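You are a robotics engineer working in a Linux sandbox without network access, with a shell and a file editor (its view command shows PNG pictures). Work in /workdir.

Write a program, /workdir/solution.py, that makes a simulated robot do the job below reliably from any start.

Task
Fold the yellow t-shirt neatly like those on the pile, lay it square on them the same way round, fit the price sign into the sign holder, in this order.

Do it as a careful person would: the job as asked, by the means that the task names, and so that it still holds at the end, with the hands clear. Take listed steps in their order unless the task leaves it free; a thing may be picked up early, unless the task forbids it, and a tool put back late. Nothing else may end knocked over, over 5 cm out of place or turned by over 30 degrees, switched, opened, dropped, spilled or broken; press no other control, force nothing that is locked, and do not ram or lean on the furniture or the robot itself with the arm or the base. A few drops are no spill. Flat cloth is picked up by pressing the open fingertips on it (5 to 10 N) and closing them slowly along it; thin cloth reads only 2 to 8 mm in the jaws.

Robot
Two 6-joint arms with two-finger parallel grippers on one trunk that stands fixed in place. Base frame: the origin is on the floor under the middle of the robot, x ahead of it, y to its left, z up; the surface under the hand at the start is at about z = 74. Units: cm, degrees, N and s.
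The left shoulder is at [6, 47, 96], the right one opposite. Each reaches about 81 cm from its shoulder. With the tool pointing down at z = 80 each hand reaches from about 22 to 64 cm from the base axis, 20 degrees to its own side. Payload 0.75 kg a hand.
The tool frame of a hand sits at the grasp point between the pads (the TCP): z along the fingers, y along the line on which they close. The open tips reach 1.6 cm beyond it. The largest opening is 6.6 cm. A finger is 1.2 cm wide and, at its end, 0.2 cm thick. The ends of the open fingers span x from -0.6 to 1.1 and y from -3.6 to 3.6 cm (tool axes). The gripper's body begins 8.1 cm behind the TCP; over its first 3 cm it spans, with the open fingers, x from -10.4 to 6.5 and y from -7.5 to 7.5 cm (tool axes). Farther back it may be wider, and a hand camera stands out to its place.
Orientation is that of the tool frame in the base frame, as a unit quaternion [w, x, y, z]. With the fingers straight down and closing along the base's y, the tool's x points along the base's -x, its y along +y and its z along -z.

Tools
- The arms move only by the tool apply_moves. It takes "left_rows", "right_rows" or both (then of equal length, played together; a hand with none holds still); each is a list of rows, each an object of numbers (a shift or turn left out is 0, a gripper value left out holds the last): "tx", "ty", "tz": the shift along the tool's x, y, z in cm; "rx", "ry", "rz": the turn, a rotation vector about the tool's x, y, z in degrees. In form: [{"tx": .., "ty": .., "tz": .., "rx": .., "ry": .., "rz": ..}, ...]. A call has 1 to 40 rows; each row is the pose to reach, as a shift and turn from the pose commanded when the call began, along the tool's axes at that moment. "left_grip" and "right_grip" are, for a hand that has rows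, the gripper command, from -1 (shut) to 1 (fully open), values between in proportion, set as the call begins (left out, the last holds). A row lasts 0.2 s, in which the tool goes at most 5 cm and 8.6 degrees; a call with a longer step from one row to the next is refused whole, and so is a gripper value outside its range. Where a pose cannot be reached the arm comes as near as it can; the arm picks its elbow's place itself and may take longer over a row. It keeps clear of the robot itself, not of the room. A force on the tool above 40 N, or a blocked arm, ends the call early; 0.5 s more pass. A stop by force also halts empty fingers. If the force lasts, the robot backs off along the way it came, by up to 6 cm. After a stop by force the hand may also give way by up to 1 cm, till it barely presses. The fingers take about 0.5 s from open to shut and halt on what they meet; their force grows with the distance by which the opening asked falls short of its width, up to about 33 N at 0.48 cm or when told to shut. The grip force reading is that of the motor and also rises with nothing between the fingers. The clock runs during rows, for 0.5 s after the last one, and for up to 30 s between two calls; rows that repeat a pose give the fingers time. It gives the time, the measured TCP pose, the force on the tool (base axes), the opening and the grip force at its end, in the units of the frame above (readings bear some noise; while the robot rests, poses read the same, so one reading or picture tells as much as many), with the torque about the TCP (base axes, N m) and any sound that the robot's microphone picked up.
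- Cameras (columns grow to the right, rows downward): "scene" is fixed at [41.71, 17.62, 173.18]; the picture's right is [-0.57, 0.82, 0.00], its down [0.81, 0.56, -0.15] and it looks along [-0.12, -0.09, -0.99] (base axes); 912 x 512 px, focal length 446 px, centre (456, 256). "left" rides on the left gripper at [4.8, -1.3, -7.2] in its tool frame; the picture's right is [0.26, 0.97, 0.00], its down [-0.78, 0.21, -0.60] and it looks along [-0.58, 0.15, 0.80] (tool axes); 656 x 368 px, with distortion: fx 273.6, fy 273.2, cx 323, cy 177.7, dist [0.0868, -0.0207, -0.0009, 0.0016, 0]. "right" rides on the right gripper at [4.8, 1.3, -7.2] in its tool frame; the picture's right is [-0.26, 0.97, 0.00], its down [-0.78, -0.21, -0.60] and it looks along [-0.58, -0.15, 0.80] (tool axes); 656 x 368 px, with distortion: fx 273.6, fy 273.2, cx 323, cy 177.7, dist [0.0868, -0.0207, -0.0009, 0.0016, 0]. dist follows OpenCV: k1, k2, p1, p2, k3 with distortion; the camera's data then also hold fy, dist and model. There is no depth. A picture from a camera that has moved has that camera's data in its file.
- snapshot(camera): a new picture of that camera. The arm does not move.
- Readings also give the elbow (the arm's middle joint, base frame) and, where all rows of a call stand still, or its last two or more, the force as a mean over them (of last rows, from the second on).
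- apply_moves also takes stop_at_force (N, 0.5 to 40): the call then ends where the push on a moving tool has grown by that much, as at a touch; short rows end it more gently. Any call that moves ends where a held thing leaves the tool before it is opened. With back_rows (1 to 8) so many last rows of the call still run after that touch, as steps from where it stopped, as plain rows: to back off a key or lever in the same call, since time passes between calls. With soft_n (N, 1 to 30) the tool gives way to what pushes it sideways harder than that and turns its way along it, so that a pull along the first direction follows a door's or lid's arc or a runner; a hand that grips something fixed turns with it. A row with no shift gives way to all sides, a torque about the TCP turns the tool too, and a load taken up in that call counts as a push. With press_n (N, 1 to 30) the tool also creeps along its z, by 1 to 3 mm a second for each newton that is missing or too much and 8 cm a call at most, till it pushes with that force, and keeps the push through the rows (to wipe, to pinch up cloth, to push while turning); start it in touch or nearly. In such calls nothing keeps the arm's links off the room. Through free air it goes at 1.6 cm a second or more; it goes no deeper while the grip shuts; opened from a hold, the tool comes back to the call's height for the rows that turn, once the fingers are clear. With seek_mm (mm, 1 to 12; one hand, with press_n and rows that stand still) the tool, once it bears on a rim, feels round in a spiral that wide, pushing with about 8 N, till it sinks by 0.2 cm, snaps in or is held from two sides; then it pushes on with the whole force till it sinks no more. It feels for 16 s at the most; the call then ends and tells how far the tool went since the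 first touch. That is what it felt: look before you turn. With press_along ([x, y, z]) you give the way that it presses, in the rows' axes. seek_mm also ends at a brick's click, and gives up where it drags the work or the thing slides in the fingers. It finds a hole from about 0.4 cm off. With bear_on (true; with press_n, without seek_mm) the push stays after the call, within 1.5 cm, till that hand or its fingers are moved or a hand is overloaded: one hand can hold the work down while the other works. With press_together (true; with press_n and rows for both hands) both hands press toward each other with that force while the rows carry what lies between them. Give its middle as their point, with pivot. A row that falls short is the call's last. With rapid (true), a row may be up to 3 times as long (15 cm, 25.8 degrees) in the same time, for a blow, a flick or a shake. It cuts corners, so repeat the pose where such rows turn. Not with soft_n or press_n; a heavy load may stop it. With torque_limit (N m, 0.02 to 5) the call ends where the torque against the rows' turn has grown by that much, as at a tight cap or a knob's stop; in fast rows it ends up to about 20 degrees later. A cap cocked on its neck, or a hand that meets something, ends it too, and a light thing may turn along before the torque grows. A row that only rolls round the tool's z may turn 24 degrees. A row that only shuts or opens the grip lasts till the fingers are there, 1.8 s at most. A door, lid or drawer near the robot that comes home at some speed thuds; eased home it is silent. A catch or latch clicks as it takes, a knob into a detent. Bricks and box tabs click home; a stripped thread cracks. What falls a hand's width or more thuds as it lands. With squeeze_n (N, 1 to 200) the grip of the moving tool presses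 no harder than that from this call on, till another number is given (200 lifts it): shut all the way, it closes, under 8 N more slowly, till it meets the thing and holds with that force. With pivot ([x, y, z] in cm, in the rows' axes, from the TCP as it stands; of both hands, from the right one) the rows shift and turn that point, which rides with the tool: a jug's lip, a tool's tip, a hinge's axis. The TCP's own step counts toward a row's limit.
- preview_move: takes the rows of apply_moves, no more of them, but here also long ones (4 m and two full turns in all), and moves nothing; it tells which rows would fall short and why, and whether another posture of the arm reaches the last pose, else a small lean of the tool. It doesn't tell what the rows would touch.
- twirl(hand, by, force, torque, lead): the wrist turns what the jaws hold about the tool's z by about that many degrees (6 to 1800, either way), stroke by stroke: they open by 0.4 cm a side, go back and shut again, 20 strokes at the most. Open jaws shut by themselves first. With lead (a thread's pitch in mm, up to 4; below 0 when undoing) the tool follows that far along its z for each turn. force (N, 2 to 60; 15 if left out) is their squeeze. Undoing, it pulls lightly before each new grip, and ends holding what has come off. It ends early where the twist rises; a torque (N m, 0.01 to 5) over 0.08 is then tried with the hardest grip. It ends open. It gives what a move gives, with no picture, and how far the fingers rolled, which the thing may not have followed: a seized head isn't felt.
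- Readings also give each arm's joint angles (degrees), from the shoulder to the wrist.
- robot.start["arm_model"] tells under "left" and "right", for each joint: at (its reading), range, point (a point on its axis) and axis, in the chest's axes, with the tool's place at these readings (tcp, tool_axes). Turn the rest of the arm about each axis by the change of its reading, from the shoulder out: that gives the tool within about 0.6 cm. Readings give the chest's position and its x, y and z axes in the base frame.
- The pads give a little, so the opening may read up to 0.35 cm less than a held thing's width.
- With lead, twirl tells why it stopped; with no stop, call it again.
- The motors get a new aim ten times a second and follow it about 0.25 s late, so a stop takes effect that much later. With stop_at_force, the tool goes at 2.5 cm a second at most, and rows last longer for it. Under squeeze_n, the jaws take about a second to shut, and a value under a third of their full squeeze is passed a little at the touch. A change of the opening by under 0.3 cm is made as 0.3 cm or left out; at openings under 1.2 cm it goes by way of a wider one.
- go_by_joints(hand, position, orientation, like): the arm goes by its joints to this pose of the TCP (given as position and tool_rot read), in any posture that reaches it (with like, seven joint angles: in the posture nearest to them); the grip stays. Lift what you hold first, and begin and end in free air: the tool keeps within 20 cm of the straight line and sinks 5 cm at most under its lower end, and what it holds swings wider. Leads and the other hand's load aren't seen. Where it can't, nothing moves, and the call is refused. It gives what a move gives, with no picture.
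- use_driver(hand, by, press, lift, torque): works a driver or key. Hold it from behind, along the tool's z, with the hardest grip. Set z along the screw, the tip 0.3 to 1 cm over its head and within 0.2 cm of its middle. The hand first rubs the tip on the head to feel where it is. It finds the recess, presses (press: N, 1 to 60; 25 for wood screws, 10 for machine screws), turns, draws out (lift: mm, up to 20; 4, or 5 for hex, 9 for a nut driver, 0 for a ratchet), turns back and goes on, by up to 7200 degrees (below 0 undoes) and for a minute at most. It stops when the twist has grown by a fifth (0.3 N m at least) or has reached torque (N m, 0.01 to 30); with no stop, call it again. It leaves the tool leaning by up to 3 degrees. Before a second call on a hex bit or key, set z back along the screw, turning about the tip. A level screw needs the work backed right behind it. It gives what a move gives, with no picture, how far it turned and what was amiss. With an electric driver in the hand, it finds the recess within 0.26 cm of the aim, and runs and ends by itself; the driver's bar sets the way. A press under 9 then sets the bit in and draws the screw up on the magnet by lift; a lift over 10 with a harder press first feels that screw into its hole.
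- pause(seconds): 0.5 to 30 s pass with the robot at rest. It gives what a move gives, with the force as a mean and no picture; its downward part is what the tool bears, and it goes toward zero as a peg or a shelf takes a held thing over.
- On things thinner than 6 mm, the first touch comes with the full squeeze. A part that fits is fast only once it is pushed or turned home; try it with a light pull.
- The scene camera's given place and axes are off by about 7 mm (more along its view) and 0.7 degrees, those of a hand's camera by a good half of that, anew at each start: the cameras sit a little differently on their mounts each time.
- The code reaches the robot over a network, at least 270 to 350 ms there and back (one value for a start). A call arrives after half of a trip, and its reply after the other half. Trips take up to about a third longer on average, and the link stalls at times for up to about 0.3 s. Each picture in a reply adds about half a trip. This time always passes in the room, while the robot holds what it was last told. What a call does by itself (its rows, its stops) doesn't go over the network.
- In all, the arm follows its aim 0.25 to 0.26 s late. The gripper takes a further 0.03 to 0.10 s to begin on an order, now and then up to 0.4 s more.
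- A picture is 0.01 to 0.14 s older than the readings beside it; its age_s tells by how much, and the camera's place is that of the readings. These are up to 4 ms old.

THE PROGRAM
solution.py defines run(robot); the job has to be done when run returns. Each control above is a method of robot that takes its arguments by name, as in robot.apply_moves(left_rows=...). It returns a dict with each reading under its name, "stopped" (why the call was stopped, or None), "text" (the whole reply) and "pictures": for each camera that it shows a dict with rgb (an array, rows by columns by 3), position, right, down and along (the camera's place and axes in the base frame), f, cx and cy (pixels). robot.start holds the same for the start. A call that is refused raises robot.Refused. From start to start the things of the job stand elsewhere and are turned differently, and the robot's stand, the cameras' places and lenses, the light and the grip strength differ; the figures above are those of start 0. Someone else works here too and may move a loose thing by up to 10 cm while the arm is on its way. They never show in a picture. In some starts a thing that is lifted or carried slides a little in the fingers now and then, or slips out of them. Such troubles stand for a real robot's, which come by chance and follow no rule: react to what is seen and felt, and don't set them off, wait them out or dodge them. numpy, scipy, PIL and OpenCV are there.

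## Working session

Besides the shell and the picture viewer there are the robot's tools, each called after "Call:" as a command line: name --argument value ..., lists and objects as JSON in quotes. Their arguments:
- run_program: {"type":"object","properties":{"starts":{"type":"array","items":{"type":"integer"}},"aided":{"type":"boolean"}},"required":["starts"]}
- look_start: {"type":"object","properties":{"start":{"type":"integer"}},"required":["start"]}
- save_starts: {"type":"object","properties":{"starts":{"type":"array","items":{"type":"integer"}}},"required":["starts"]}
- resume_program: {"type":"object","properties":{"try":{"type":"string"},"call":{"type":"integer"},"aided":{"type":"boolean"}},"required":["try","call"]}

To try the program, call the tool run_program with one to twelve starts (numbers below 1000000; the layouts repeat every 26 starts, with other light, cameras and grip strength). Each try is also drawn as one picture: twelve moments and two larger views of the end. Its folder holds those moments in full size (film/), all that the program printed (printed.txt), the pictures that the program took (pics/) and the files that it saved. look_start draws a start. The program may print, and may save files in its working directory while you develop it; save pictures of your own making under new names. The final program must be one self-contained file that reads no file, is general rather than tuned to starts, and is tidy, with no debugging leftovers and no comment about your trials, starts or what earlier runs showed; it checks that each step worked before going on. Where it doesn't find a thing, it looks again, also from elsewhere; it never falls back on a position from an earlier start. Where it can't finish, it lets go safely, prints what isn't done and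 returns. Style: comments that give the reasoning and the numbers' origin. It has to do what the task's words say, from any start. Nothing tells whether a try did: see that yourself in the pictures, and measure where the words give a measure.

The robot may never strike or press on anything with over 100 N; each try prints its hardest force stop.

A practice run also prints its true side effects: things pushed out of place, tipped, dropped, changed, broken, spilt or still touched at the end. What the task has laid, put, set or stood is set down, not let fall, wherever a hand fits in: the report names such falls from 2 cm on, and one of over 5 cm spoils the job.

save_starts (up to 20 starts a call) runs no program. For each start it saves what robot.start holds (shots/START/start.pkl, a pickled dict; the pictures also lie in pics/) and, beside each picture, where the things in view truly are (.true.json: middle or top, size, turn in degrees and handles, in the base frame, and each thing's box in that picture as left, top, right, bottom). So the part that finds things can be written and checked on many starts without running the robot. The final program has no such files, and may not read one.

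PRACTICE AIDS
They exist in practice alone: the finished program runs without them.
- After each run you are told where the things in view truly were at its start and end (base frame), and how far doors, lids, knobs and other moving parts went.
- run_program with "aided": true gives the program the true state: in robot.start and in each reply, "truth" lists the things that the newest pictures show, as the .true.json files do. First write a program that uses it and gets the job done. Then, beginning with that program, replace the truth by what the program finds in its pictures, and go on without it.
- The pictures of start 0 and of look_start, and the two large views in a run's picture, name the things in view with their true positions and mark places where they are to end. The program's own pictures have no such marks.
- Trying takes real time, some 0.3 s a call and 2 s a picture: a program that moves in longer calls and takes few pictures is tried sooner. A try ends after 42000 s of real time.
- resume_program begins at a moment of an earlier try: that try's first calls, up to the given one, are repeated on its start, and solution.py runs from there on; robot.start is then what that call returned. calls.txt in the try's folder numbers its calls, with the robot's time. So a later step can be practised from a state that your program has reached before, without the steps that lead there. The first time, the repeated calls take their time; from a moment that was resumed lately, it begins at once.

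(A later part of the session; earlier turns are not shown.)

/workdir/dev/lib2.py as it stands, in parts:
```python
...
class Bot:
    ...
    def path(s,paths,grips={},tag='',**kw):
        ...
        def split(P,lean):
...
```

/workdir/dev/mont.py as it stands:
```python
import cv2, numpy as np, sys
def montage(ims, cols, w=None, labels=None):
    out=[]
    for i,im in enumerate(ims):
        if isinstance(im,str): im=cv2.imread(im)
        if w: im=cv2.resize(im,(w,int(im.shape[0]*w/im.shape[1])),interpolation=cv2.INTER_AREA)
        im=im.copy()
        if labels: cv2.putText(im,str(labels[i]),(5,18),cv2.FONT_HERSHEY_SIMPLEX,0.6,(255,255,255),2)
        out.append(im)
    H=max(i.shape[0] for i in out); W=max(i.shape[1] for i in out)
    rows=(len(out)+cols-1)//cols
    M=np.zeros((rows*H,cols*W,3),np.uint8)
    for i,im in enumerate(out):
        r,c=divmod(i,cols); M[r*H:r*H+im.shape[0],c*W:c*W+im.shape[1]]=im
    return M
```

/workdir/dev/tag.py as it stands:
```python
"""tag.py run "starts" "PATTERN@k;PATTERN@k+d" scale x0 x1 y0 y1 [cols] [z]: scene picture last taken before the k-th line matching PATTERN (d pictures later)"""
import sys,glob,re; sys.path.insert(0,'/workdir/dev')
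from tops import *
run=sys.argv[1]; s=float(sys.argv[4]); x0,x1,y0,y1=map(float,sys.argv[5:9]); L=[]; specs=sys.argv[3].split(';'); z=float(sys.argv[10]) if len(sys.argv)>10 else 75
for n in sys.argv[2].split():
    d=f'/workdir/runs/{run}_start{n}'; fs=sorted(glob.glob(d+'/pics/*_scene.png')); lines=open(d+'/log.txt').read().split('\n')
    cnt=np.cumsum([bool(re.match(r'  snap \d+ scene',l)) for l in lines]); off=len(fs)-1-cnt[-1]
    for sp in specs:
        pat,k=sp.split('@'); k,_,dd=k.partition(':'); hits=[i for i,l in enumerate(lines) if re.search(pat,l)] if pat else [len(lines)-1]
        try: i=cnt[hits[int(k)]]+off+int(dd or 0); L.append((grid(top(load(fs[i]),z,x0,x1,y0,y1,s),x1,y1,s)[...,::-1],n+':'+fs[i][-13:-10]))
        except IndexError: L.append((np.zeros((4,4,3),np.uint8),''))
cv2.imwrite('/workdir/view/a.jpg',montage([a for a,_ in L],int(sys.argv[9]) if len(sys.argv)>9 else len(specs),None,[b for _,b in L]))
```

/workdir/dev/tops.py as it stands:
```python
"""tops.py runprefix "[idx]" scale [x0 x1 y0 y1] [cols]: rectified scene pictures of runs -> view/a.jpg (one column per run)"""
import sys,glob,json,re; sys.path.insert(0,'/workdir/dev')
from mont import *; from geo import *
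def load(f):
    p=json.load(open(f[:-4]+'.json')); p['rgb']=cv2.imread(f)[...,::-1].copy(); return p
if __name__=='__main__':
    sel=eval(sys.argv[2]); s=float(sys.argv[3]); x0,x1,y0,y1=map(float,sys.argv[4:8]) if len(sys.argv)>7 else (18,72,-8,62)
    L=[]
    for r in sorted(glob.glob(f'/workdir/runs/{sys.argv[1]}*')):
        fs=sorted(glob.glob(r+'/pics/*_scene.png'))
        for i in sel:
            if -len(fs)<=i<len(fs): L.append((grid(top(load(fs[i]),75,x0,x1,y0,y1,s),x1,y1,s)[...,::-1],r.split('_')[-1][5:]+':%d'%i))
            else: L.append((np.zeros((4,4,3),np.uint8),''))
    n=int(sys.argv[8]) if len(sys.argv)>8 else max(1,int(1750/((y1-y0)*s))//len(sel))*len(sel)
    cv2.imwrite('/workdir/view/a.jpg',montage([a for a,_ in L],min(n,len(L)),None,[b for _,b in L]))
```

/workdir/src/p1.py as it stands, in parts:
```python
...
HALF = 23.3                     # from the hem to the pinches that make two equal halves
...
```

View /workdir/view/a.jpg

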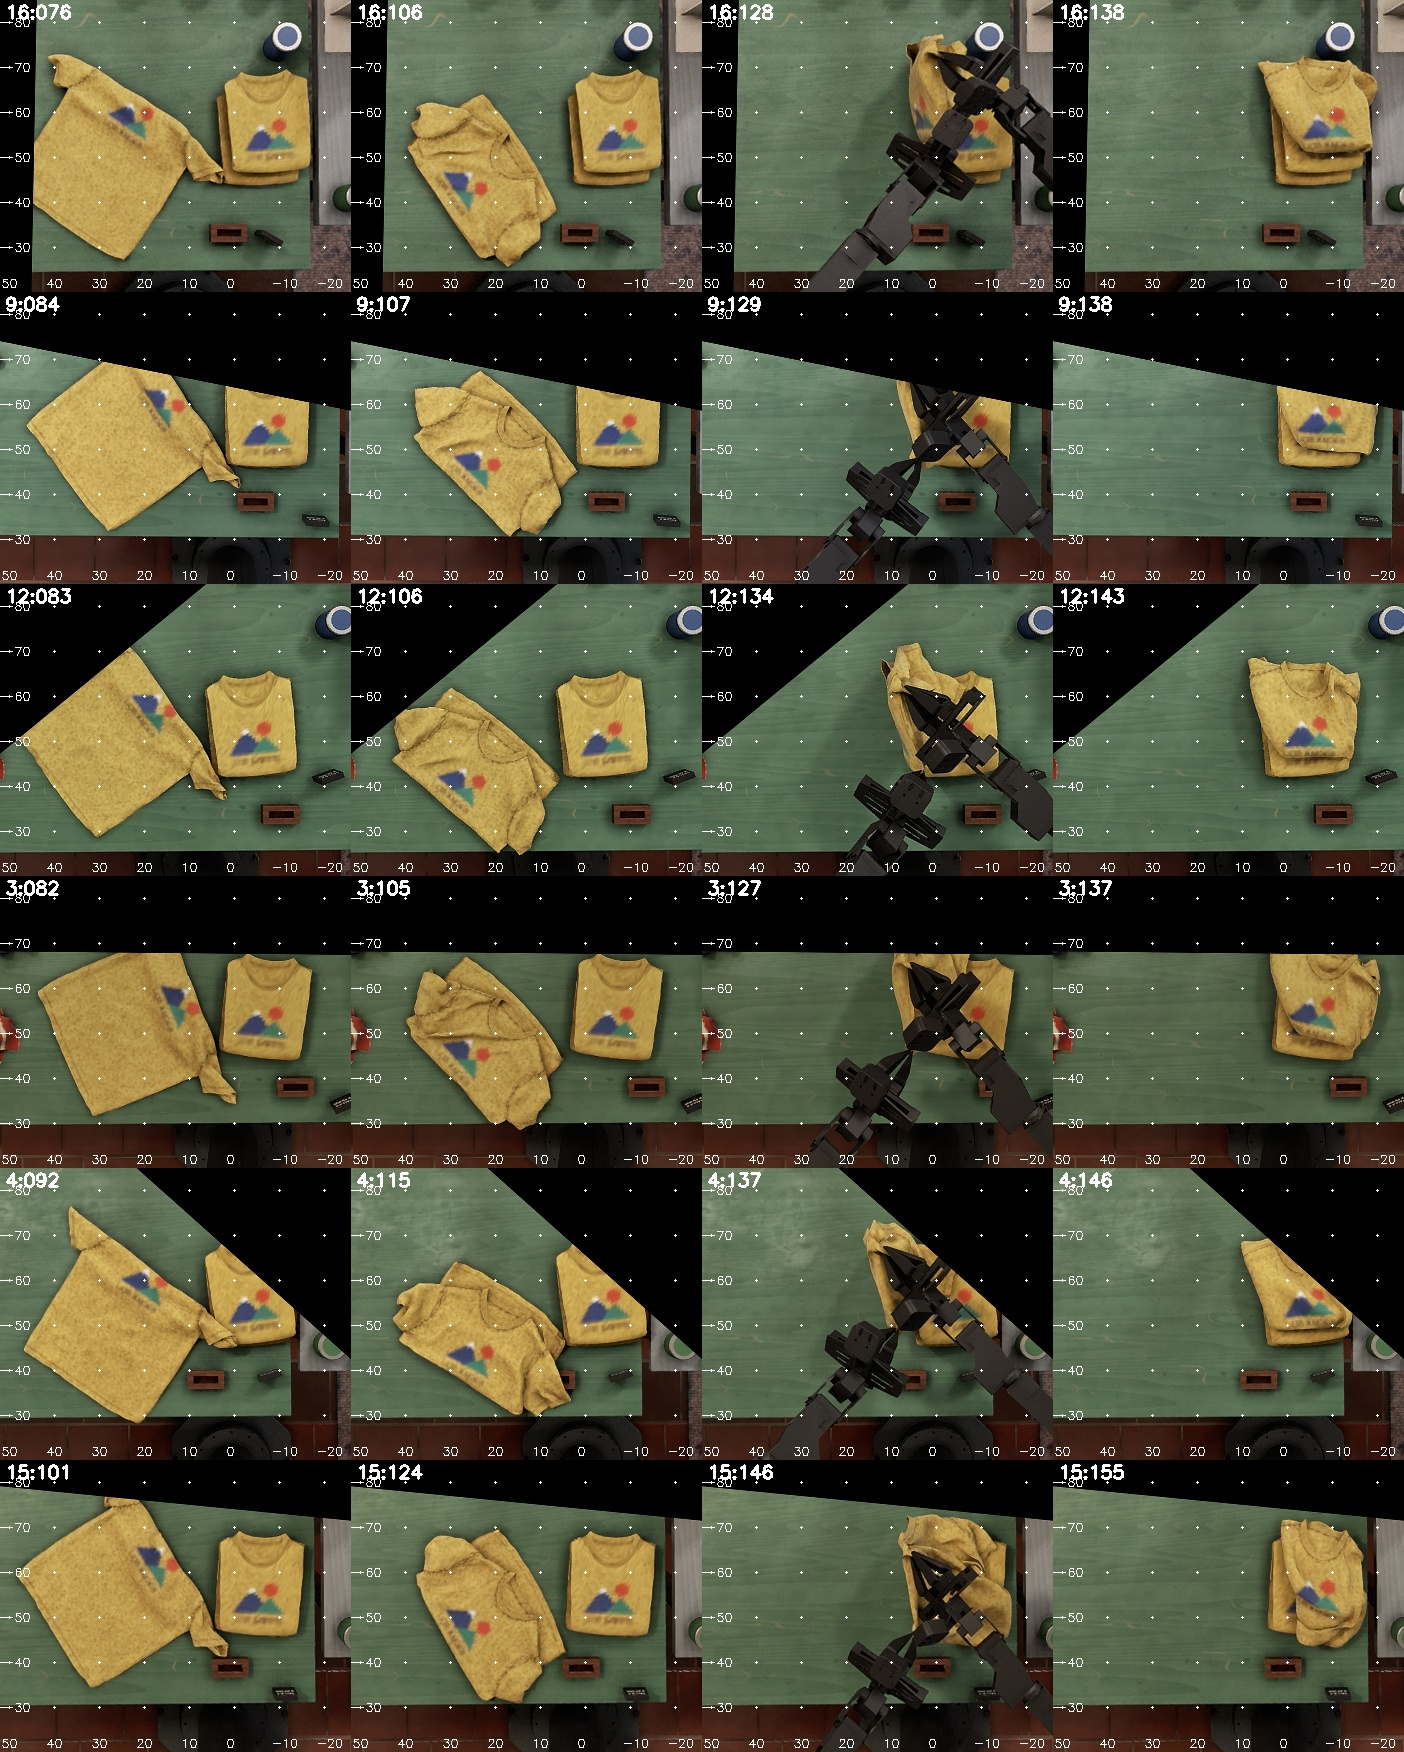

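```bash
cd /workdir && ls runs/030_start16/pics | tail -30 && ls runs/030_start16/film && sed -n '/^DOUBLED (/,$p' runs/030_start16/log.txt | cut -c1-330
```

```text
062_scene.json
062_scene.png
067_scene.json
067_scene.png
076_scene.json
076_scene.png
079_scene.json
079_scene.png
098_scene.json
098_scene.png
106_scene.json
106_scene.png
108_scene.json
108_scene.png
119_right.json
119_right.png
120_left.json
120_left.png
121_scene.json
121_scene.png
124_scene.json
124_scene.png
125_left.json
125_left.png
128_scene.json
128_scene.png
131_scene.json
131_scene.png
138_scene.json
138_scene.png
00_0s.png
01_13s.png
02_29s.png
03_48s.png
04_64s.png
05_79s.png
06_107s.png
07_123s.png
08_146s.png
09_173s.png
10_215s.png
11_229s.png
DOUBLED (39.2 31.3 h-55.0) (39.6 31.4 h-56.0) 21.26 0.64 21.75 -2.16 [1.   0.76 1.   0.67]
[88 hover t=179.9 w=2039] r [42.3 11.  91.5] e[-0.3 -0.4 -1.6] F[-4 -6 -2] o3.5 g0.1 q[39  4 55  0] | l [33.  24.9 92.6] e[-0.4  0.6 -0.4] F[-2  2  0] o3.52 g0.0 q[111   0  66   0] 
  snap 89 scene ('own', [[64.6, 22.1, 74.2], [38.3, 5.8, 74.5], [32.9, 15.0, 74.1], [61.8, 34.8, 75.5]], [50.9, 14.1, 74.6], 76.9) ([56.1, -6.1], 1.0) ([57.9, -7.4], 3.0)
DISTURBED 0.0
[90 pinch t=182.6 w=2046] r [41.9 10.  76.9] e[ 0.1 -0.4 -0.8] F[-1 -2  1] o4.6 g0.1 q[ 49 -37  42  66] | l [33.1 24.6 78.6] e[0.1 0.1 0.2] F[1 0 1] o3.23 g0.1 q[132  -3  18   7] 
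[91 pinch t=184.0 w=2081] r [42.  10.4 75.8] e[ 0.2 -0.4  0.2] F[-2 -8  8] o4.55 g0.1 q[ 47 -39  42  68] | l [33.1 24.5 76.4] e[0.1 0.  0.1] F[1 0 4] o3.23 g0.0 q[132  -4  13   8] 
[92 pinch t=185.8 w=2141] r [42.  10.5 75.8] e[ 0.2 -0.3  0.2] F[-2 -6  8] o4.55 g0.0 q[ 47 -39  42  68] 
[93 pinch t=187.9 w=2221] r [41.7 10.9 75.8] e[-0.3  0.4 -0. ] F[-1 -3  8] o1.32 g0.2 q[ 46 -39  41  68] 
[94 pinch t=189.4 w=2254] r [41.7 11.  75.8] e[-0.   0.1  0.3] F[0 0 8] o0.45 g24.6 q[ 46 -39  41  68] 
[95 pinch t=191.2 w=2297] l [33.  24.5 76.3] e[ 0.1 -0.   0. ] F[-1  2  8] o3.2 g0.1 q[132  -5  13   9] 
[96 pinch t=192.7 w=2334] l [33.  24.4 76.3] e[-0.  -0.1  0. ] F[-2  0  7] o1.3 g1.8 q[132  -7  13  11] 
[97 pinch t=194.2 w=2372] l [33.1 24.3 76.2] e[ 0.  -0.1  0.2] F[-4  4 16] o0.42 g7.7 q[132  -5  13   9] 
[98 carry t=196.0 w=2414] l [33.4 24.8 81.7] e[-0.4  0.1 -1.3] F[ 3 -2 -2] o0.2 g2.7 q[135   1  16   2] | r [42.2 10.8 79.9] e[-0.9 -0.8 -4.5] F[ 2  1 -1] o0.45 g25.2 q[41  4 47 33] 
  snap 99 right ([32.4, -7.5, 76.5], -120.0, 0) ([56.1, -6.1], 1.0) ([57.9, -7.4], 3.0)
  snap 100 left ([32.4, -7.5, 76.5], -120.0, 0) ([56.1, -6.1], 1.0) ([57.9, -7.4], 3.0)
  snap 101 scene ('own', [[64.1, 21.8, 74.2], [40.4, 7.0, 78.0], [33.1, 14.7, 74.1], [61.2, 34.5, 75.5]], [50.7, 14.1, 76.2], 80.6) ([56.1, -6.1], 1.0) ([57.9, -7.4], 3.0)
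[102 carry t=200.5 w=2531] l [ 35.3  25.4 113.9] e[ 0.3 -0.1 -2.1] F[ 1  0 -2] o0.2 g3.1 q[129   4  17  -4] | r [ 45.1  13.1 112.6] e[ 0.5  0.8 -4.9] F[ 0  0 -2] o0.42 g24.8 q[39  4 35 32] 
[103 carry t=204.9 w=2670] l [ 50.6 -12.4 116.8] e[ 0.7  0.  -1.9] F[-4  7 -3] o0.28 g4.2 q[36  2 17 13] | r [ 65.5 -12.1 117.2] e[ 0.   0.1 -1.2] F[-8 -5 -3] o0.42 g25.2 q[ 38   4  42 -40] 
  snap 104 scene ('own', [[74.0, -13.2, 93.7], [68.2, -14.9, 116.2], [63.0, -17.5, 104.1], [63.3, -8.2, 85.0]], [70.1, -10.9, 109.9], 117.6) ([57.9, -7.4], 3.0) ([56.1, -6.1], 1.0)
  snap 105 left ([57.9, -7.4], 3.0) ([56.1, -6.1], 1.0)
[106 carry t=209.2 w=2810] l [48.9  3.1 94.3] e[-0.1 -0.2 -3.2] F[ 4 -4 -1] o0.2 g3.1 q[88  1 16 14] | r [64.8  2.7 96.8] e[-0.3 -0.3 -1.9] F[-8 -5  0] o0.42 g25.2 q[ 40   3  14 -39] 
[107 lay t=210.2 w=2850] l [48.9  3.5 94.8] e[-0.1  0.  -4. ] F[ 0  0 -3] o0.23 g3.3 q[88  2 17 13] | r [65.2  3.  95.8] e[-0.2 -0.3 -1.8] F[-8 -6  1] o0.42 g24.6 q[ 37   4  14 -40] 
MISS [-0.03  0.22 -0.9 ] [0.05 0.01 0.14]
  snap 108 scene ('own', [[75.5, 0.3, 75.4], [67.9, 1.1, 94.4], [62.9, -0.8, 82.1], [68.2, -7.4, 78.5]], [70.1, 6.3, 89.5], 96.3) ([57.9, -7.4], 3.0) ([56.1, -6.1], 1.0)
[109 carry t=213.7 w=2998] l [ 49.9 -14.6  83. ] e[-0.2  0.6 -1.9] F[-4  5  1] o0.23 g2.8 q[46  7  5  8] | r [ 65.  -14.7  83.3] e[-0.6  0.  -1. ] F[-4 -2  0] o0.42 g25.2 q[ 40   4  54 -40] 
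[110 lay t=214.8 w=3049] l [ 50.2 -15.2  82.2] e[-0.2  0.5 -1.8] F[-5  6  2] o0.23 g3.2 q[41  4  6 11] | r [ 65.4 -14.8  81.9] e[-0.7 -0.1 -1.3] F[-8 -4  1] o0.42 g24.8 q[ 38   4  55 -40] 
MISS [ 0.03 -0.07  0.22] [-0.18 -0.07 -0.11]
  snap 111 scene ('own', [[71.9, 3.4, 74.2], [67.0, -18.2, 79.8], [61.8, -7.5, 79.0], [69.2, -4.9, 78.4]], [69.8, -7.5, 79.4], 82.4) ([57.9, -7.4], 3.0) ([56.1, -6.1], 1.0)
[112 release t=221.1 w=3270] l [ 50.1 -15.4  82.2] e[-0.3  0.3 -1.7] F[-4  6  1] o2.52 g0.0 q[40  2  6 13] | r [ 65.5 -14.9  81.8] e[-0.6 -0.1 -1.3] F[-3 -1  0] o2.52 g0.0 q[ 37   4  55 -40] 
[113 release t=222.5 w=3290] l [ 50.1 -15.5  87.5] e[-0.3  0.2 -5.5] F[ 0  1 -2] o2.52 g0.1 q[38  1 16 14] | r [ 65.6 -14.8  88. ] e[-0.4 -0.1 -4.2] F[ 3  2 -1] o2.52 g0.0 q[ 35   4  60 -40] 
[114 park t=223.6 w=3295] l [ 50.  -15.5  90.6] e[-0.3  0.2 -5.4] F[-1  0 -2] o2.52 g0.1 q[37  1 20 14] | r [ 65.8 -14.7  91.8] e[-0.2 -0.  -4.3] F[ 3  2 -2] o2.52 g0.1 q[ 35   4  60 -40] 
[115 park t=226.4 w=3297] l [ 32.7  62.3 109.1] e[ 0.5  0.2 -0.9] F[4 2 2] o2.52 g0.1 q[94  0 96  0] 
[116 park t=228.6 w=3298] r [ 32.8 -61.7 109.2] e[ 0.6 -0.2 -0.8] F[ 4 -1  2] o2.52 g0.2 q[94  4 96 -1] 
  snap 117 scene ('own', [[72.1, 3.3, 74.2], [66.5, -18.4, 75.9], [61.8, -7.5, 78.9], [69.3, -4.9, 78.4]], [70.0, -7.2, 79.3], 82.5)
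STATE laid {'name': 'yellow t-shirt', 'centre': [60.8, -6.8, 79.5], 'corners': [[67.7, -18.7, 77.0], [71.4, 5.7, 75.1], [53.1, -1.1, 80.0], [50.9, -16.4, 81.1]], 'top_z': 82.5, 'own_corners': [[72.1, 3.3, 74.2], [66.5, -18.4, 75.9], [61.8, -7.5, 78.9], [69.3, -4.9, 78.4]], 'lies_open': 0.27, 'neck': [70.0, -7.2, 79.3]}
   REL [15.0, 9.5, 8.1, -11.8, 4.1, -0.6, 11.7, 1.5, 12.3, -0.8, 9.3, -12.2, 14.5, 12.0, -4.2, 6.3, -7.3, -8.8]
STACK (57.7 -7.1 h3.5) None
END (57.7 -7.1 h3.5) (58.1 -4.6 h5.0)
```

View /workdir/runs/030_start16/film.png

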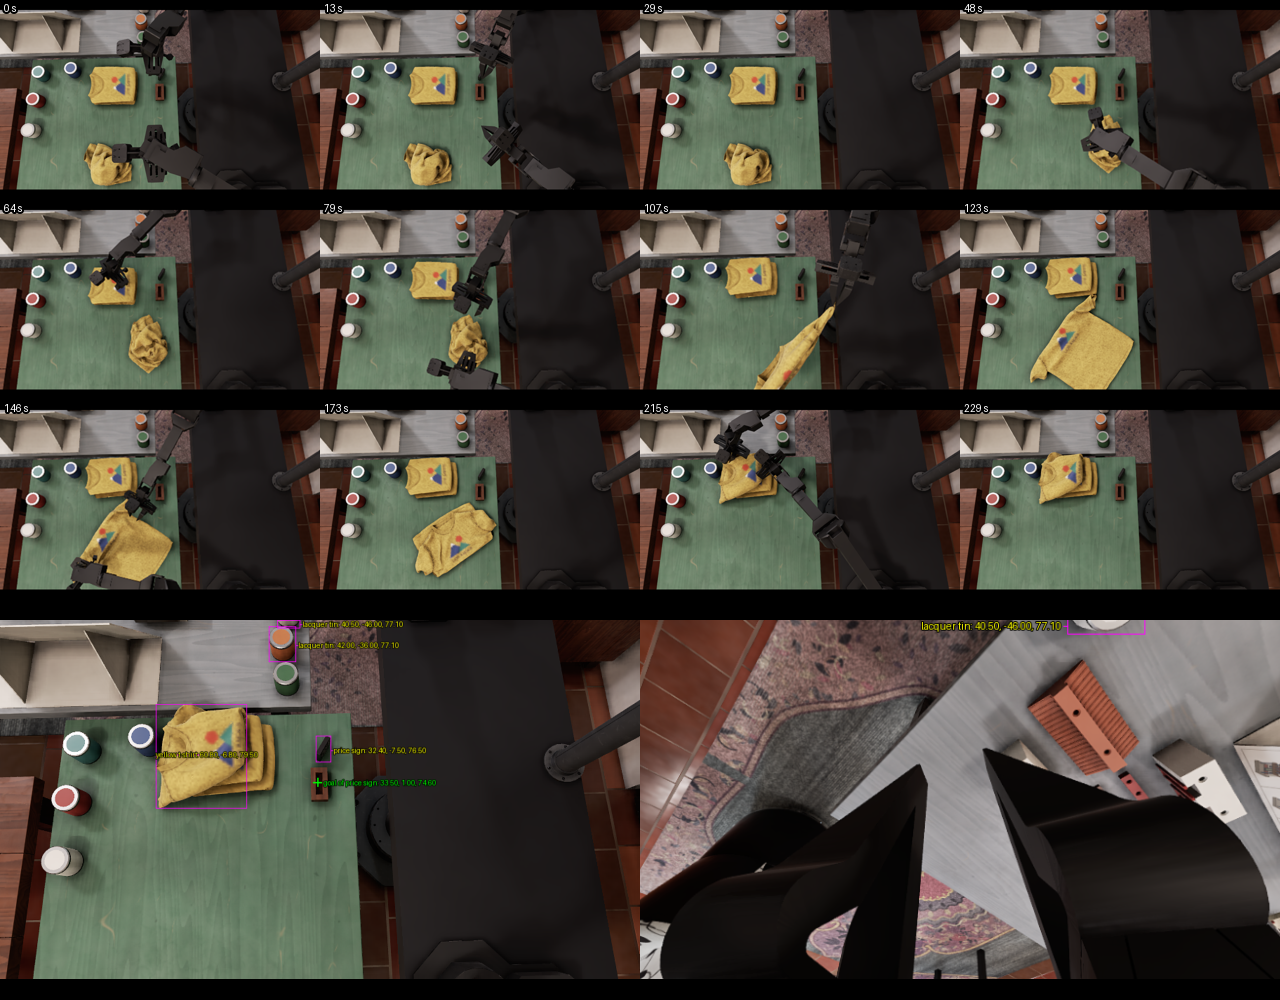

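```bash
cd /workdir && cat > dev/hang.py <<'E'
"""hang.py run starts: right view, left view after first lift, scene + left view in the hang"""
import sys,glob,cv2,numpy as np; sys.path.insert(0,'/workdir/dev')
from tops import montage
run=sys.argv[1]; L=[];N=[]
for n in sys.argv[2].split():
    d=f'/workdir/runs/{run}_start{n}/pics/'; fs=sorted(glob.glob(d+'*.png'))
    i=max(k for k,f in enumerate(fs) if f.endswith('_left.png'))
    for f in (fs[i-4],fs[i-3],fs[i]):
        L.append(cv2.resize(cv2.imread(f),(525,294))); N.append(n+':'+f[-13:-4])
cv2.imwrite('/workdir/view/a.jpg',montage(L,3,None,N))
E
python3 dev/hang.py 030 "16 9 12 3 4"; grep -H "^CAL" runs/030_start{16,9,12,3,4}/log.txt
```

```text
runs/030_start16/log.txt:CAL 8 [0.29 0.09 0.32] [-0.31  0.12 -0.04] [-0.04  0.01 -0.15 -0.14] [ 1.19 -3.97  0.08  0.12]
runs/030_start9/log.txt:CAL 8 [ 0.26 -0.11  0.58] [ 0.44 -0.04 -0.21] [ 0.2  -0.52  0.2  -0.13] [ 0.7  -1.85 -0.26  0.16]
runs/030_start12/log.txt:CAL 8 [-0.1   0.28 -0.9 ] [ 0.41 -0.05 -0.31] [-0.84  2.72  0.03 -0.1 ] [-0.25  0.87 -0.    0.03]
runs/030_start3/log.txt:CAL 7 [ 0.2  -0.14 -0.26] [-0.33 -0.18 -0.2 ] [-0.29  0.92 -0.07  0.18] [-0.11  0.39  0.02 -0.15]
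runs/030_start4/log.txt:CAL 8 [ 0.33  0.17 -0.68] [-0.02 -0.08 -0.45] [-0.43  1.59 -0.09  0.2 ] [-2.19  6.99  0.   -0.24]
```

View /workdir/view/a.jpg

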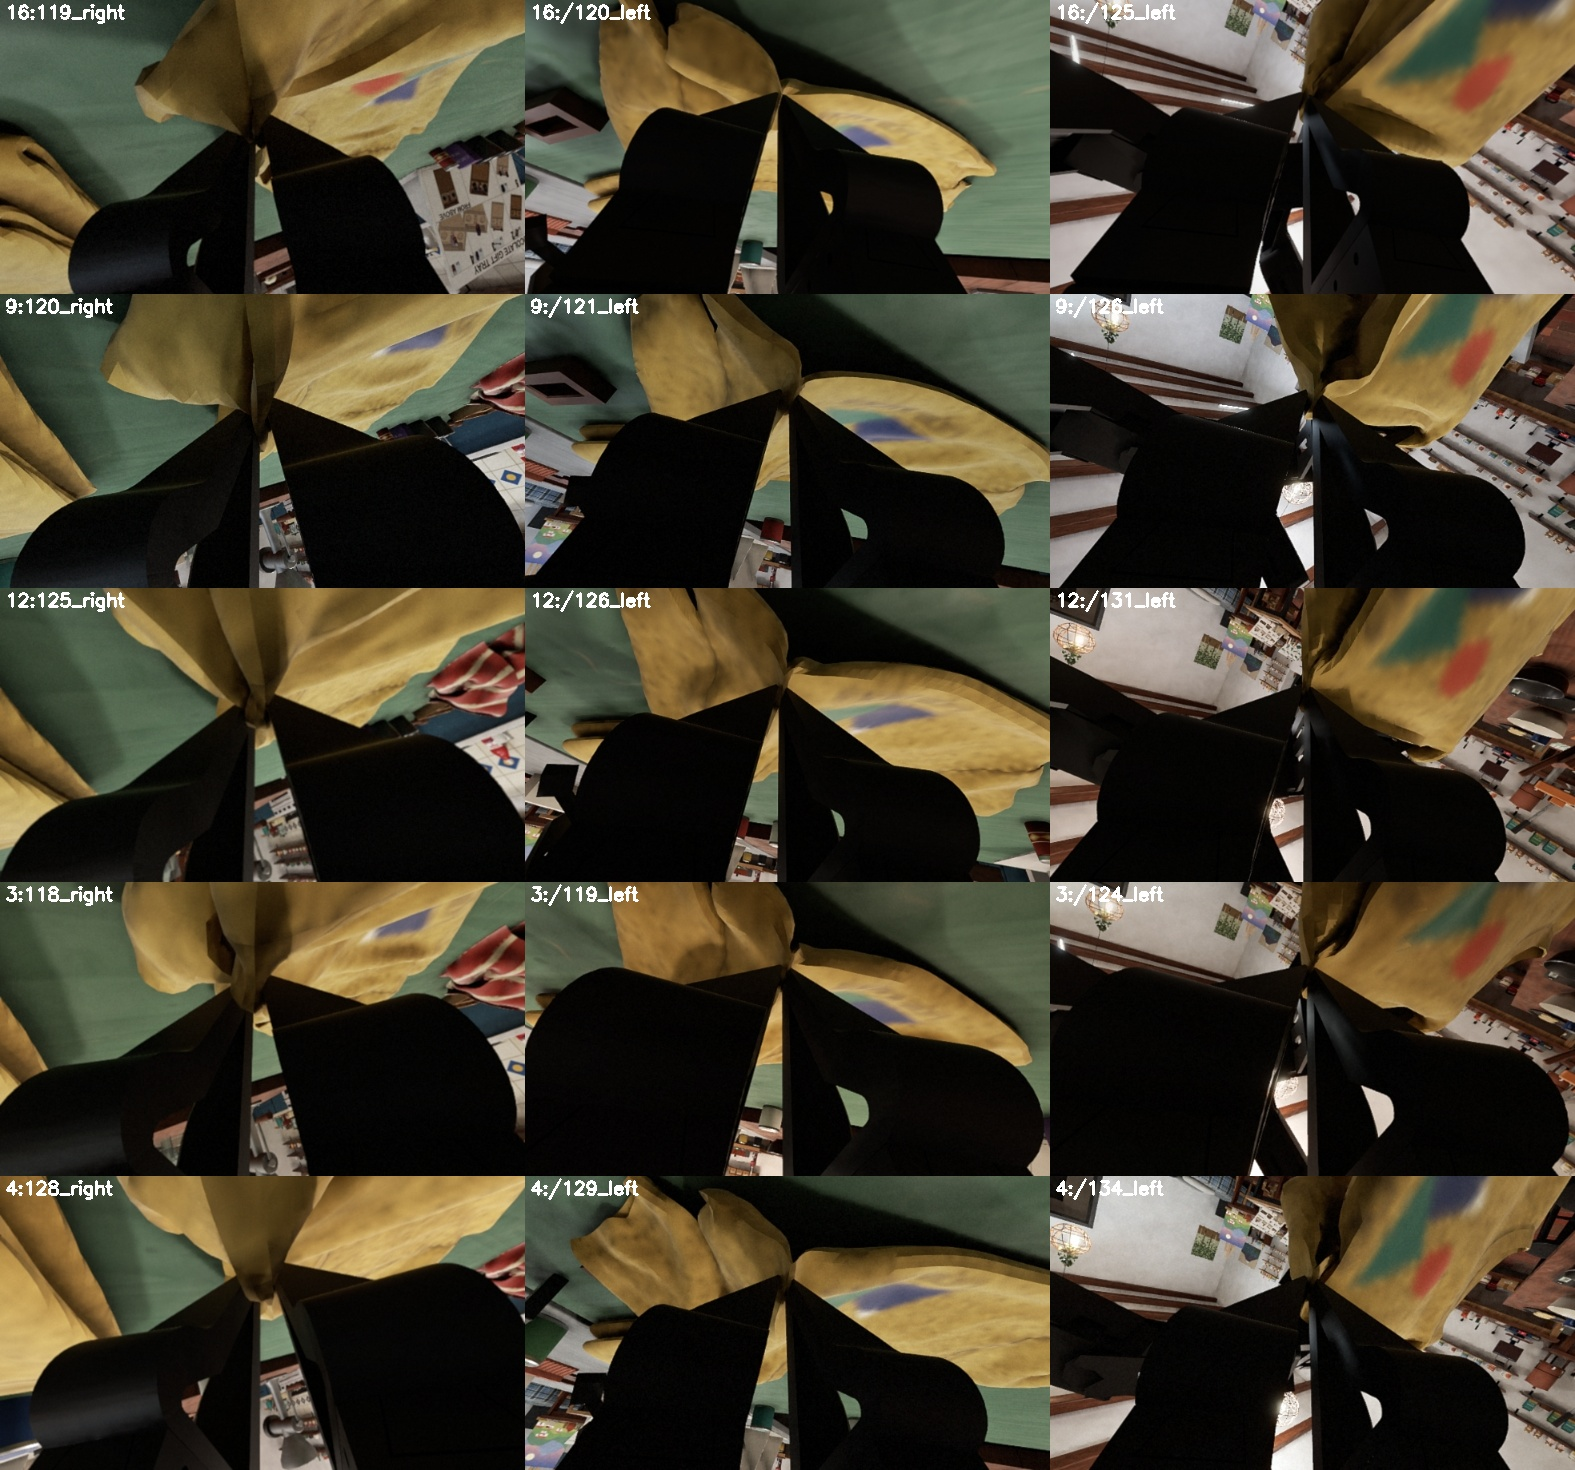

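```bash
cd /workdir && which gcc cc clang g++ tcc rustc; python3 -c "import numba" ; python3 -c "import mujoco"; python3 -c "import torch"; pip list 2>/dev/null | head -30; sed -n '/^DOUBLED (/,$p' runs/029_start24/log.txt | cut -c1-250 | head -42; grep -n "def lay" -A48 runs/029_start24/solution.py | sed -n 1,60p | grep -v "^--" | cut -d- -f2- | sed -n 12,50p
```

```text
DOUBLED (37.1 23.6 h-15.0) (37.5 25.6 h-15.0) 21.46 1.99 7.48 [1.   0.75 1.   0.44]
[64 hover t=153.2 w=2052] r [37.2 16.  91.8] e[-0.1 -0.4 -1.2] F[-4 -8 -1] o3.47 g0.0 q[35 -2 52  0] | l [51.  13.8 92.2] e[-0.2  0.3 -0.8] F[-7  6 -3] o3.52 g0.1 q[42  0 92  0] 
  snap 65 scene ('own', [[55.5, 34.6, 75.1], [53.4, 8.1, 79.0], [45.2, 0.9, 78.3], [51.8, 39.3, 74.3]], [57.8, 19.4, 75.1], 80.8) ([55.8, 6.0], 2.0) ([55.7, 6.4], 0.0)
DISTURBED 0.0
[66 pinch t=155.7 w=2058] r [36.6 14.7 76.9] e[-0.5 -0.5 -1.1] F[-3 -5  1] o3.98 g0.0 q[ 48  39  37 -61] | l [51.1 13.7 82.3] e[-0.1  0.2 -0.2] F[ 2 -2  1] o4.01 g0.1 q[53  0 76  9] 
[67 pinch t=157.2 w=2089] r [37.2 15.5 75.4] e[-0.3 -0.2 -0.5] F[-5 -6  5] o3.96 g0.0 q[ 43  39  37 -61] | l [51.2 13.6 80.2] e[-0.1  0.3 -0.2] F[-2  2  4] o4.01 g0.0 q[53  0 74  9] 
[68 pinch t=159.0 w=2141] r [37.3 15.6 75.3] e[-0.3 -0.  -0.5] F[-3 -5  7] o3.96 g0.0 q[ 42  40  37 -61] 
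[69 pinch t=164.8 w=2293] r [37.5 15.7 75.2] e[ 0.2  0.  -0.1] F[2 2 8] o0.37 g11.2 q[ 42  41  36 -62] 
[70 pinch t=166.6 w=2346] l [51.2 13.6 80.2] e[-0.1  0.2 -0.2] F[-2  2  7] o4.0 g0.1 q[53  0 74  9] 
[71 pinch t=172.4 w=2480] l [51.1 13.4 80.2] e[-0.1 -0.2  0. ] F[0 0 8] o0.46 g9.1 q[53  0 74 10] 
[72 carry t=176.0 w=2530] r [ 37.7  19.7 112.7] e[ 0.2  1.3 -4.9] F[ 1  0 -3] o0.34 g9.7 q[ 32  -2  32 -27] | l [ 51.7  15.7 115.5] e[ 0.1  0.2 -0.9] F[-6  4 -4] o0.42 g8.2 q[39  0 86 10] 
[73 carry t=179.1 w=2563] r [ 47.1   2.8 114.7] e[ 0.4  1.1 -3.2] F[3 5 1] o0.34 g9.5 q[ 68  -2  24 -60] | l [ 61.1   1.9 117.7] e[ 0.1  0.2 -0.8] F[-4  3 -1] o0.42 g7.8 q[37  0 32 30] 
  snap 74 scene ('own', [[62.7, -4.2, 94.9], [65.9, 0.2, 112.8], [61.7, -3.7, 106.4], [61.4, 3.2, 84.2]], [66.5, 3.5, 109.9], 119.2) ([55.9, 5.9], 2.0) ([55.7, 6.4], 0.0)
[75 carry t=185.5 w=2633] r [46.5 -2.9 80.4] e[-0.4 -0.2 -2.5] F[4 5 0] o0.34 g10.1 q[ 87  -2  16 -61] | l [61.2 -2.6 83.7] e[ 0.1  0.2 -0.2] F[ 2 -2  1] o0.41 g7.7 q[39  1 26 30] 
[76 release t=186.9 w=2649] l [61.2 -2.6 83.6] e[ 0.1  0.2 -0.3] F[ 2 -1  1] o2.52 g0.1 q[39  1 25 30] | r [46.5 -2.9 80.4] e[-0.4 -0.2 -2.5] F[ 2  3 -2] o2.53 g0.0 q[ 87  -1  16 -61] 
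[77 release t=188.4 w=2664] l [60.9 -2.3 88.5] e[-0.2  0.5 -4.4] F[-1  0 -2] o2.52 g0.2 q[34  0 37 30] | r [46.5 -3.1 88.4] e[-0.4 -0.3 -3.5] F[ 1 -1 -2] o2.53 g0.2 q[ 83  -2  28 -60] 
[78 park t=189.4 w=2668] l [61.2 -2.5 92.3] e[ 0.1  0.3 -3.7] F[ 9 -6  0] o2.52 g0.0 q[34  0 36 30] | r [46.7 -2.9 92.6] e[-0.3 -0.1 -3.4] F[ 1  0 -2] o2.53 g0.0 q[ 80  -2  34 -60] 
[79 park t=191.8 w=2670] l [ 32.7  61.9 109.2] e[ 0.6  0.2 -0.8] F[5 2 2] o2.52 g0.0 q[94  0 96  1] 
[80 park t=194.3 w=2672] r [ 32.4 -62.1 109.2] e[ 0.4 -0.1 -0.8] F[ 3 -2  0] o2.53 g0.0 q[94 -2 96  0] 
  snap 81 scene ('own', [[60.7, 5.0, 78.7], [64.9, 1.8, 78.3], [58.7, 3.8, 78.5], [56.3, 5.6, 78.9]], [65.5, 4.7, 78.6], 82.3)
STATE laid {'name': 'yellow t-shirt', 'centre': [54.9, 5.3, 79.3], 'corners': [[47.0, -5.7, 78.6], [67.3, -3.7, 77.2], [63.4, 15.9, 79.0], [45.6, 15.6, 80.3]], 'top_z': 82.3, 'own_corners': [[60.7, 5.0, 78.7], [64.9, 1.8, 78.3], [58.7, 3.8, 78.5], [5
   REL [5.6, -1.8, 9.7, -5.2, 3.6, -2.9, 1.3, -1.0, 10.4, -2.3, -8.5, -12.0, 11.9, -10.8, 8.8, 9.0, -9.0, 9.4]
STACK (55.0 6.6 h2.3) (54.7 7.1 h0.9)
END (55.0 6.6 h2.3) (55.0 6.6 h2.3)
[82 close_view t=201.0 w=2677] r [33.4 -1.  94.2] e[ 0.  -0.5 -0.8] F[-2 -5 -2] o2.53 g0.1 q[ 52  -2  89 -30] 
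[83 close_view t=202.2 w=2678] r [33.5 -0.6 87.2] e[ 0.1 -0.1 -0.3] F[0 0 1] o6.54 g0.1 q[ 59  -2  78 -29] 
[84 close_view t=203.7 w=2679] r [33.5 -0.6 84.2] e[ 0.1 -0.1 -0.4] F[0 0 1] o6.54 g0.1 q[ 62  -2  74 -29] 
[85 close_view t=204.9 w=2679] r [33.4 -0.6 84.1] e[ 0.1 -0.1 -0.7] F[0 0 0] o6.54 g0.0 q[ 62  -2  74 -29] 
  snap 86 right ([44.4, -10.8, 76.5], -124.0, 0) ([55.9, 5.9], 2.0) ([55.7, 6.4], 0.0)
REFINE (33.3 1.3 h89.1) (33.4 0.4 h93.5) 1.0 0.3931428
[87 close_view t=207.1 w=2682] r [ 43.  -11.8  85.1] e[-0.4 -0.1 -2.4] F[ 3  3 -1] o6.54 g0.0 q[ 70  -2  73 -17] 
[88 close_view t=208.6 w=2683] r [ 43.2 -11.7  84. ] e[-0.2 -0.1 -0.5] F[1 2 0] o6.54 g0.0 q[ 72  -2  69 -17] 
[89 close_view t=209.8 w=2684] r [ 43.1 -11.8  83.9] e[-0.4 -0.2 -1. ] F[-1 -3  0] o6.54 g0.1 q[ 72  -2  69 -17] 
  snap 90 right ([44.4, -10.8, 76.5], -124.0, 0) ([55.9, 5.9], 2.0) ([55.7, 6.4], 0.0)
REFINE (44.2 -10.1 h60.2) (44.3 -10.7 h57.2) 1.0 0.48669654
[91 pick_sign t=211.6 w=2686] r [ 44.  -11.   80.9] e[-0.4 -0.5 -0.6] F[-3 -4  1] o4.05 g0.2 q[ 69  -2  68 -14] 
[92 pick_sign t=212.9 w=2686] r [ 44.6 -10.5  81.3] e[-0.3 -0.4 -0.7] F[-4 -4  0] o4.05 g0.0 q[ 66  -2  69 -14] 
[93 pick_sign t=214.3 w=2687] r [ 44.8 -10.3  78.6] e[-0.  -0.3 -0.3] F[2 1 0] o4.05 g0.1 q[ 67  -2  65 -14] 
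[94 pick_sign t=215.5 w=2688] r [ 44.5 -10.4  78.2] e[-0.  -0.3 -0.6] F[1 2 0] o4.05 g0.1 q[ 67  -2  65 -14] 
[95 pick_sign t=216.7 w=2689] r [ 44.5 -10.5  78.1] e[-0.1 -0.3 -0.9] F[1 2 1] o4.05 g0.0 q[ 68  -2  65 -14] 
[96 pick_sign t=217.9 w=2690] r [ 44.3 -10.5  78. ] e[-0.2 -0.3 -1. ] F[2 2 3] o1.09 g33.2 q[ 68  -2  64 -14] 
[97 raise_sign t=219.2 w=2692] r [ 43.8 -10.9  80.5] e[-0.7 -0.7 -3. ] F[-1  0 -1] o1.09 g33.0 q[ 67  -2  70 -14] 

    def keeps_clear(self, stages):
        """Whether the pile passes these stages without meeting anything or leaving the table."""
        def gaps(origins, headings):
            rim = origins + np.vstack([offsets(headings, np.linspace(-11.4, 11.4, 9), (-9.4, 9.4)),
                                       offsets(headings, (-11.4, 11.4), np.linspace(-7, 7, 7))])
            return np.minimum.reduce([self.to_holder(rim), self.to_sign(rim) - 2, self.to_clutter(rim) - 1]).min(0)

        least = min(0.6, gaps(self.pile.origin, self.pile.heading)[0])
        origins, headings = stages[-1]
        on_table = ~Chart.read(self.off_table, origins + offsets(headings, (-8, 8), (-6, 6))).any(0)
        return on_table & np.all([gaps(*stage) >= least for stage in stages], 0)

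    def push_home(self, home):
        """The push on a side of the pile that brings it nearest to its home, or None.

        The fingers slide along a side with little friction, so pushes are square to it and short.
        """
        normals, asides, lengths = combinations((0, -90, 90), np.arange(-6, 6.1, 1), range(2, 8)).T
        inward, levers = self.pile.heading + normals, way(normals + 90) * asides[:, None]
        starts = self.pile.to_base(levers - way(normals) * vec(PILE_LONG, PILE_WIDE, 0) / 2)
        shifts = way(inward) * lengths[:, None]
        stages = follow(self.pile, levers, shifts, 75)
        origins, headings = stages[-1]
        misses = np.hypot(np.linalg.norm(origins - home.origin, axis=1), wrap(headings - home.heading) / 6)
        free, options = self.keeps_clear(stages), []
        for hand in HANDS:
            # The gripper's body clears the packet if it points at the side to within 35 degrees.
            tool = inward + np.clip(wrap(bearing(hand, starts) - inward), -35, 35)
            behind = starts - way(tool) * vec(3, 7, 12)[:, None, None]
            good = free & (distance(hand, starts + shifts - 15 * way(tool)) < 57.5) & (np.abs(wrap(tool - bearing(hand, starts))) < 45)
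            good &= (self.to_holder(behind[0]) > 1.5) & (self.to_sign(behind).min(0) > 6) & (self.to_clutter(behind).min(0) > 7)
            cost = np.where(good, misses + np.abs(asides) / 10, np.inf)
            k = cost.argmin()
            options.append((cost[k], Stroke(hand, starts[k], shifts[k], tool[k], Place(origins[k], headings[k]))))
        cost, stroke = min(options, key=lambda option: option[0])
        return stroke if cost < np.hypot(*home.gap(self.pile) / vec(1, 6)) - 0.3 else None

1331:    def lay(self, fold, far):which: no gcc in (/usr/local/sbin:/usr/local/bin:/usr/sbin:/usr/bin:/sbin:/bin)
which: no cc in (/usr/local/sbin:/usr/local/bin:/usr/sbin:/usr/bin:/sbin:/bin)
which: no clang in (/usr/local/sbin:/usr/local/bin:/usr/sbin:/usr/bin:/sbin:/bin)
which: no g++ in (/usr/local/sbin:/usr/local/bin:/usr/sbin:/usr/bin:/sbin:/bin)
which: no tcc in (/usr/local/sbin:/usr/local/bin:/usr/sbin:/usr/bin:/sbin:/bin)
which: no rustc in (/usr/local/sbin:/usr/local/bin:/usr/sbin:/usr/bin:/sbin:/bin)
Traceback (most recent call last):
  File "<string>", line 1, in <module>
    import numba
ModuleNotFoundError: No module named 'numba'
Traceback (most recent call last):
  File "<string>", line 1, in <module>
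    import torch
ModuleNotFoundError: No module named 'torch'
```

```bash
cd /workdir && python3 dev/tag.py 029 "24" "^DOUBLED \(@0;^STATE laid@0:-1;^STATE laid@0" 7 25 82 -20 45 3
```

```text
(no output)
```

View /workdir/view/a.jpg

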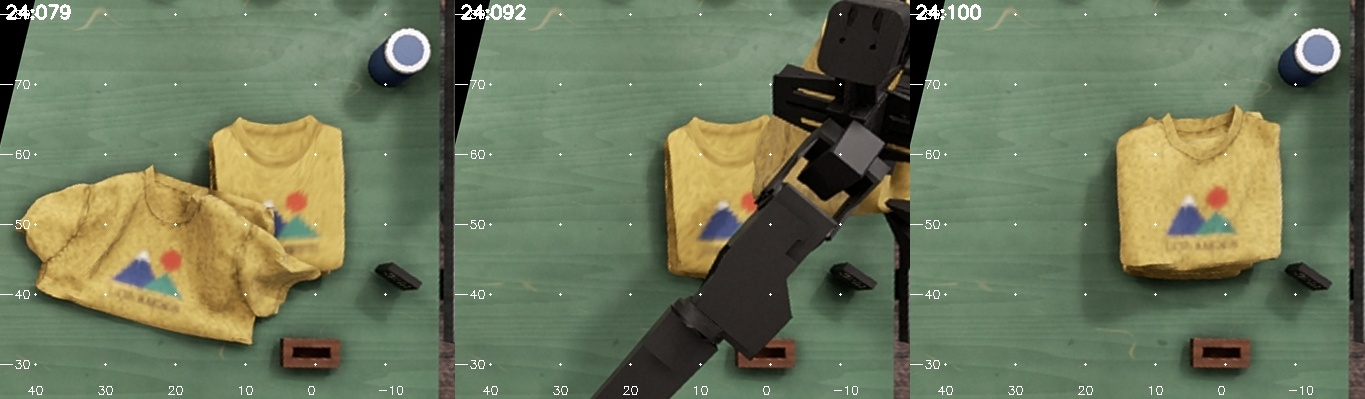

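```bash
cd /workdir
python3 dev/tag.py 030 "7 1 2 19 14" "^FLAT PLAN@0:1;^FLAT \(@0;^DOUBLED PLAN@0:1;^DOUBLED \(@0" 4 20 85 -26 52 4; sed -n '/^DOUBLED PLAN/,$p' runs/030_start7/log.txt | cut -c1-300
```

```text
DOUBLED PLAN (40.1 26.7 h-40.0)
   REACH 80 left -0.1
[80 carry t=163.9 w=1799] l [ 80.4  19.7 110.2] e[ 0.1 -0.1 -2.8] F[1 0 0] o0.25 g5.5 q[16  0  0 -2] | r [ 63.5   0.8 107.1] e[ 0.5  0.7 -5.6] F[ 0  0 -1] o0.2 g22.9 q[36 -3 27  2] ['left hand out of reach, approached as far as the arm can: row 12 (row 12: the arm is stretched; short by 0.9 cm and 2
[81 carry t=165.5 w=1850] l [78.7 18.4 94.6] e[  7.8   1.1 -15.9] F[-4  3  0] o0.25 g5.4 q[38 -5  5  4] | r [ 61.   -0.4 109.3] e[ 7.8  1.7 -0.8] F[-6 -5 -2] o0.2 g22.8 q[40 -2 35  1] ['stopped in row 4 (left hand): the arm was blocked; the commanded pose is now the measured one']
TROUBLE the arms do not get through with the shirt
[82 main t=166.8 w=1894] l [78.8 18.3 94.8] e[0.1 0.  0.3] F[0 1 0] o4.05 g0.0 q[38 -5  4  4] | r [ 61.1  -0.3 109.5] e[0.1 0.1 0.2] F[-7 -5 -2] o4.0 g0.0 q[39 -1 35  1] 
[83 park t=168.0 w=1906] l [78.8 18.4 94.7] e[ 0.1  0.1 -1.3] F[ 0  0 -1] o4.05 g0.0 q[37 -2  6  2] 
[84 park t=170.9 w=1909] l [ 32.4  62.4 109.1] e[ 0.6  0.2 -0.9] F[3 1 2] o4.05 g0.1 q[94 -3 96  1] 
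[85 park t=173.3 w=1911] r [ 32.4 -62.1 109.2] e[ 0.5 -0.2 -0.8] F[3 0 0] o4.0 g0.0 q[94 -1 96  0] 
```

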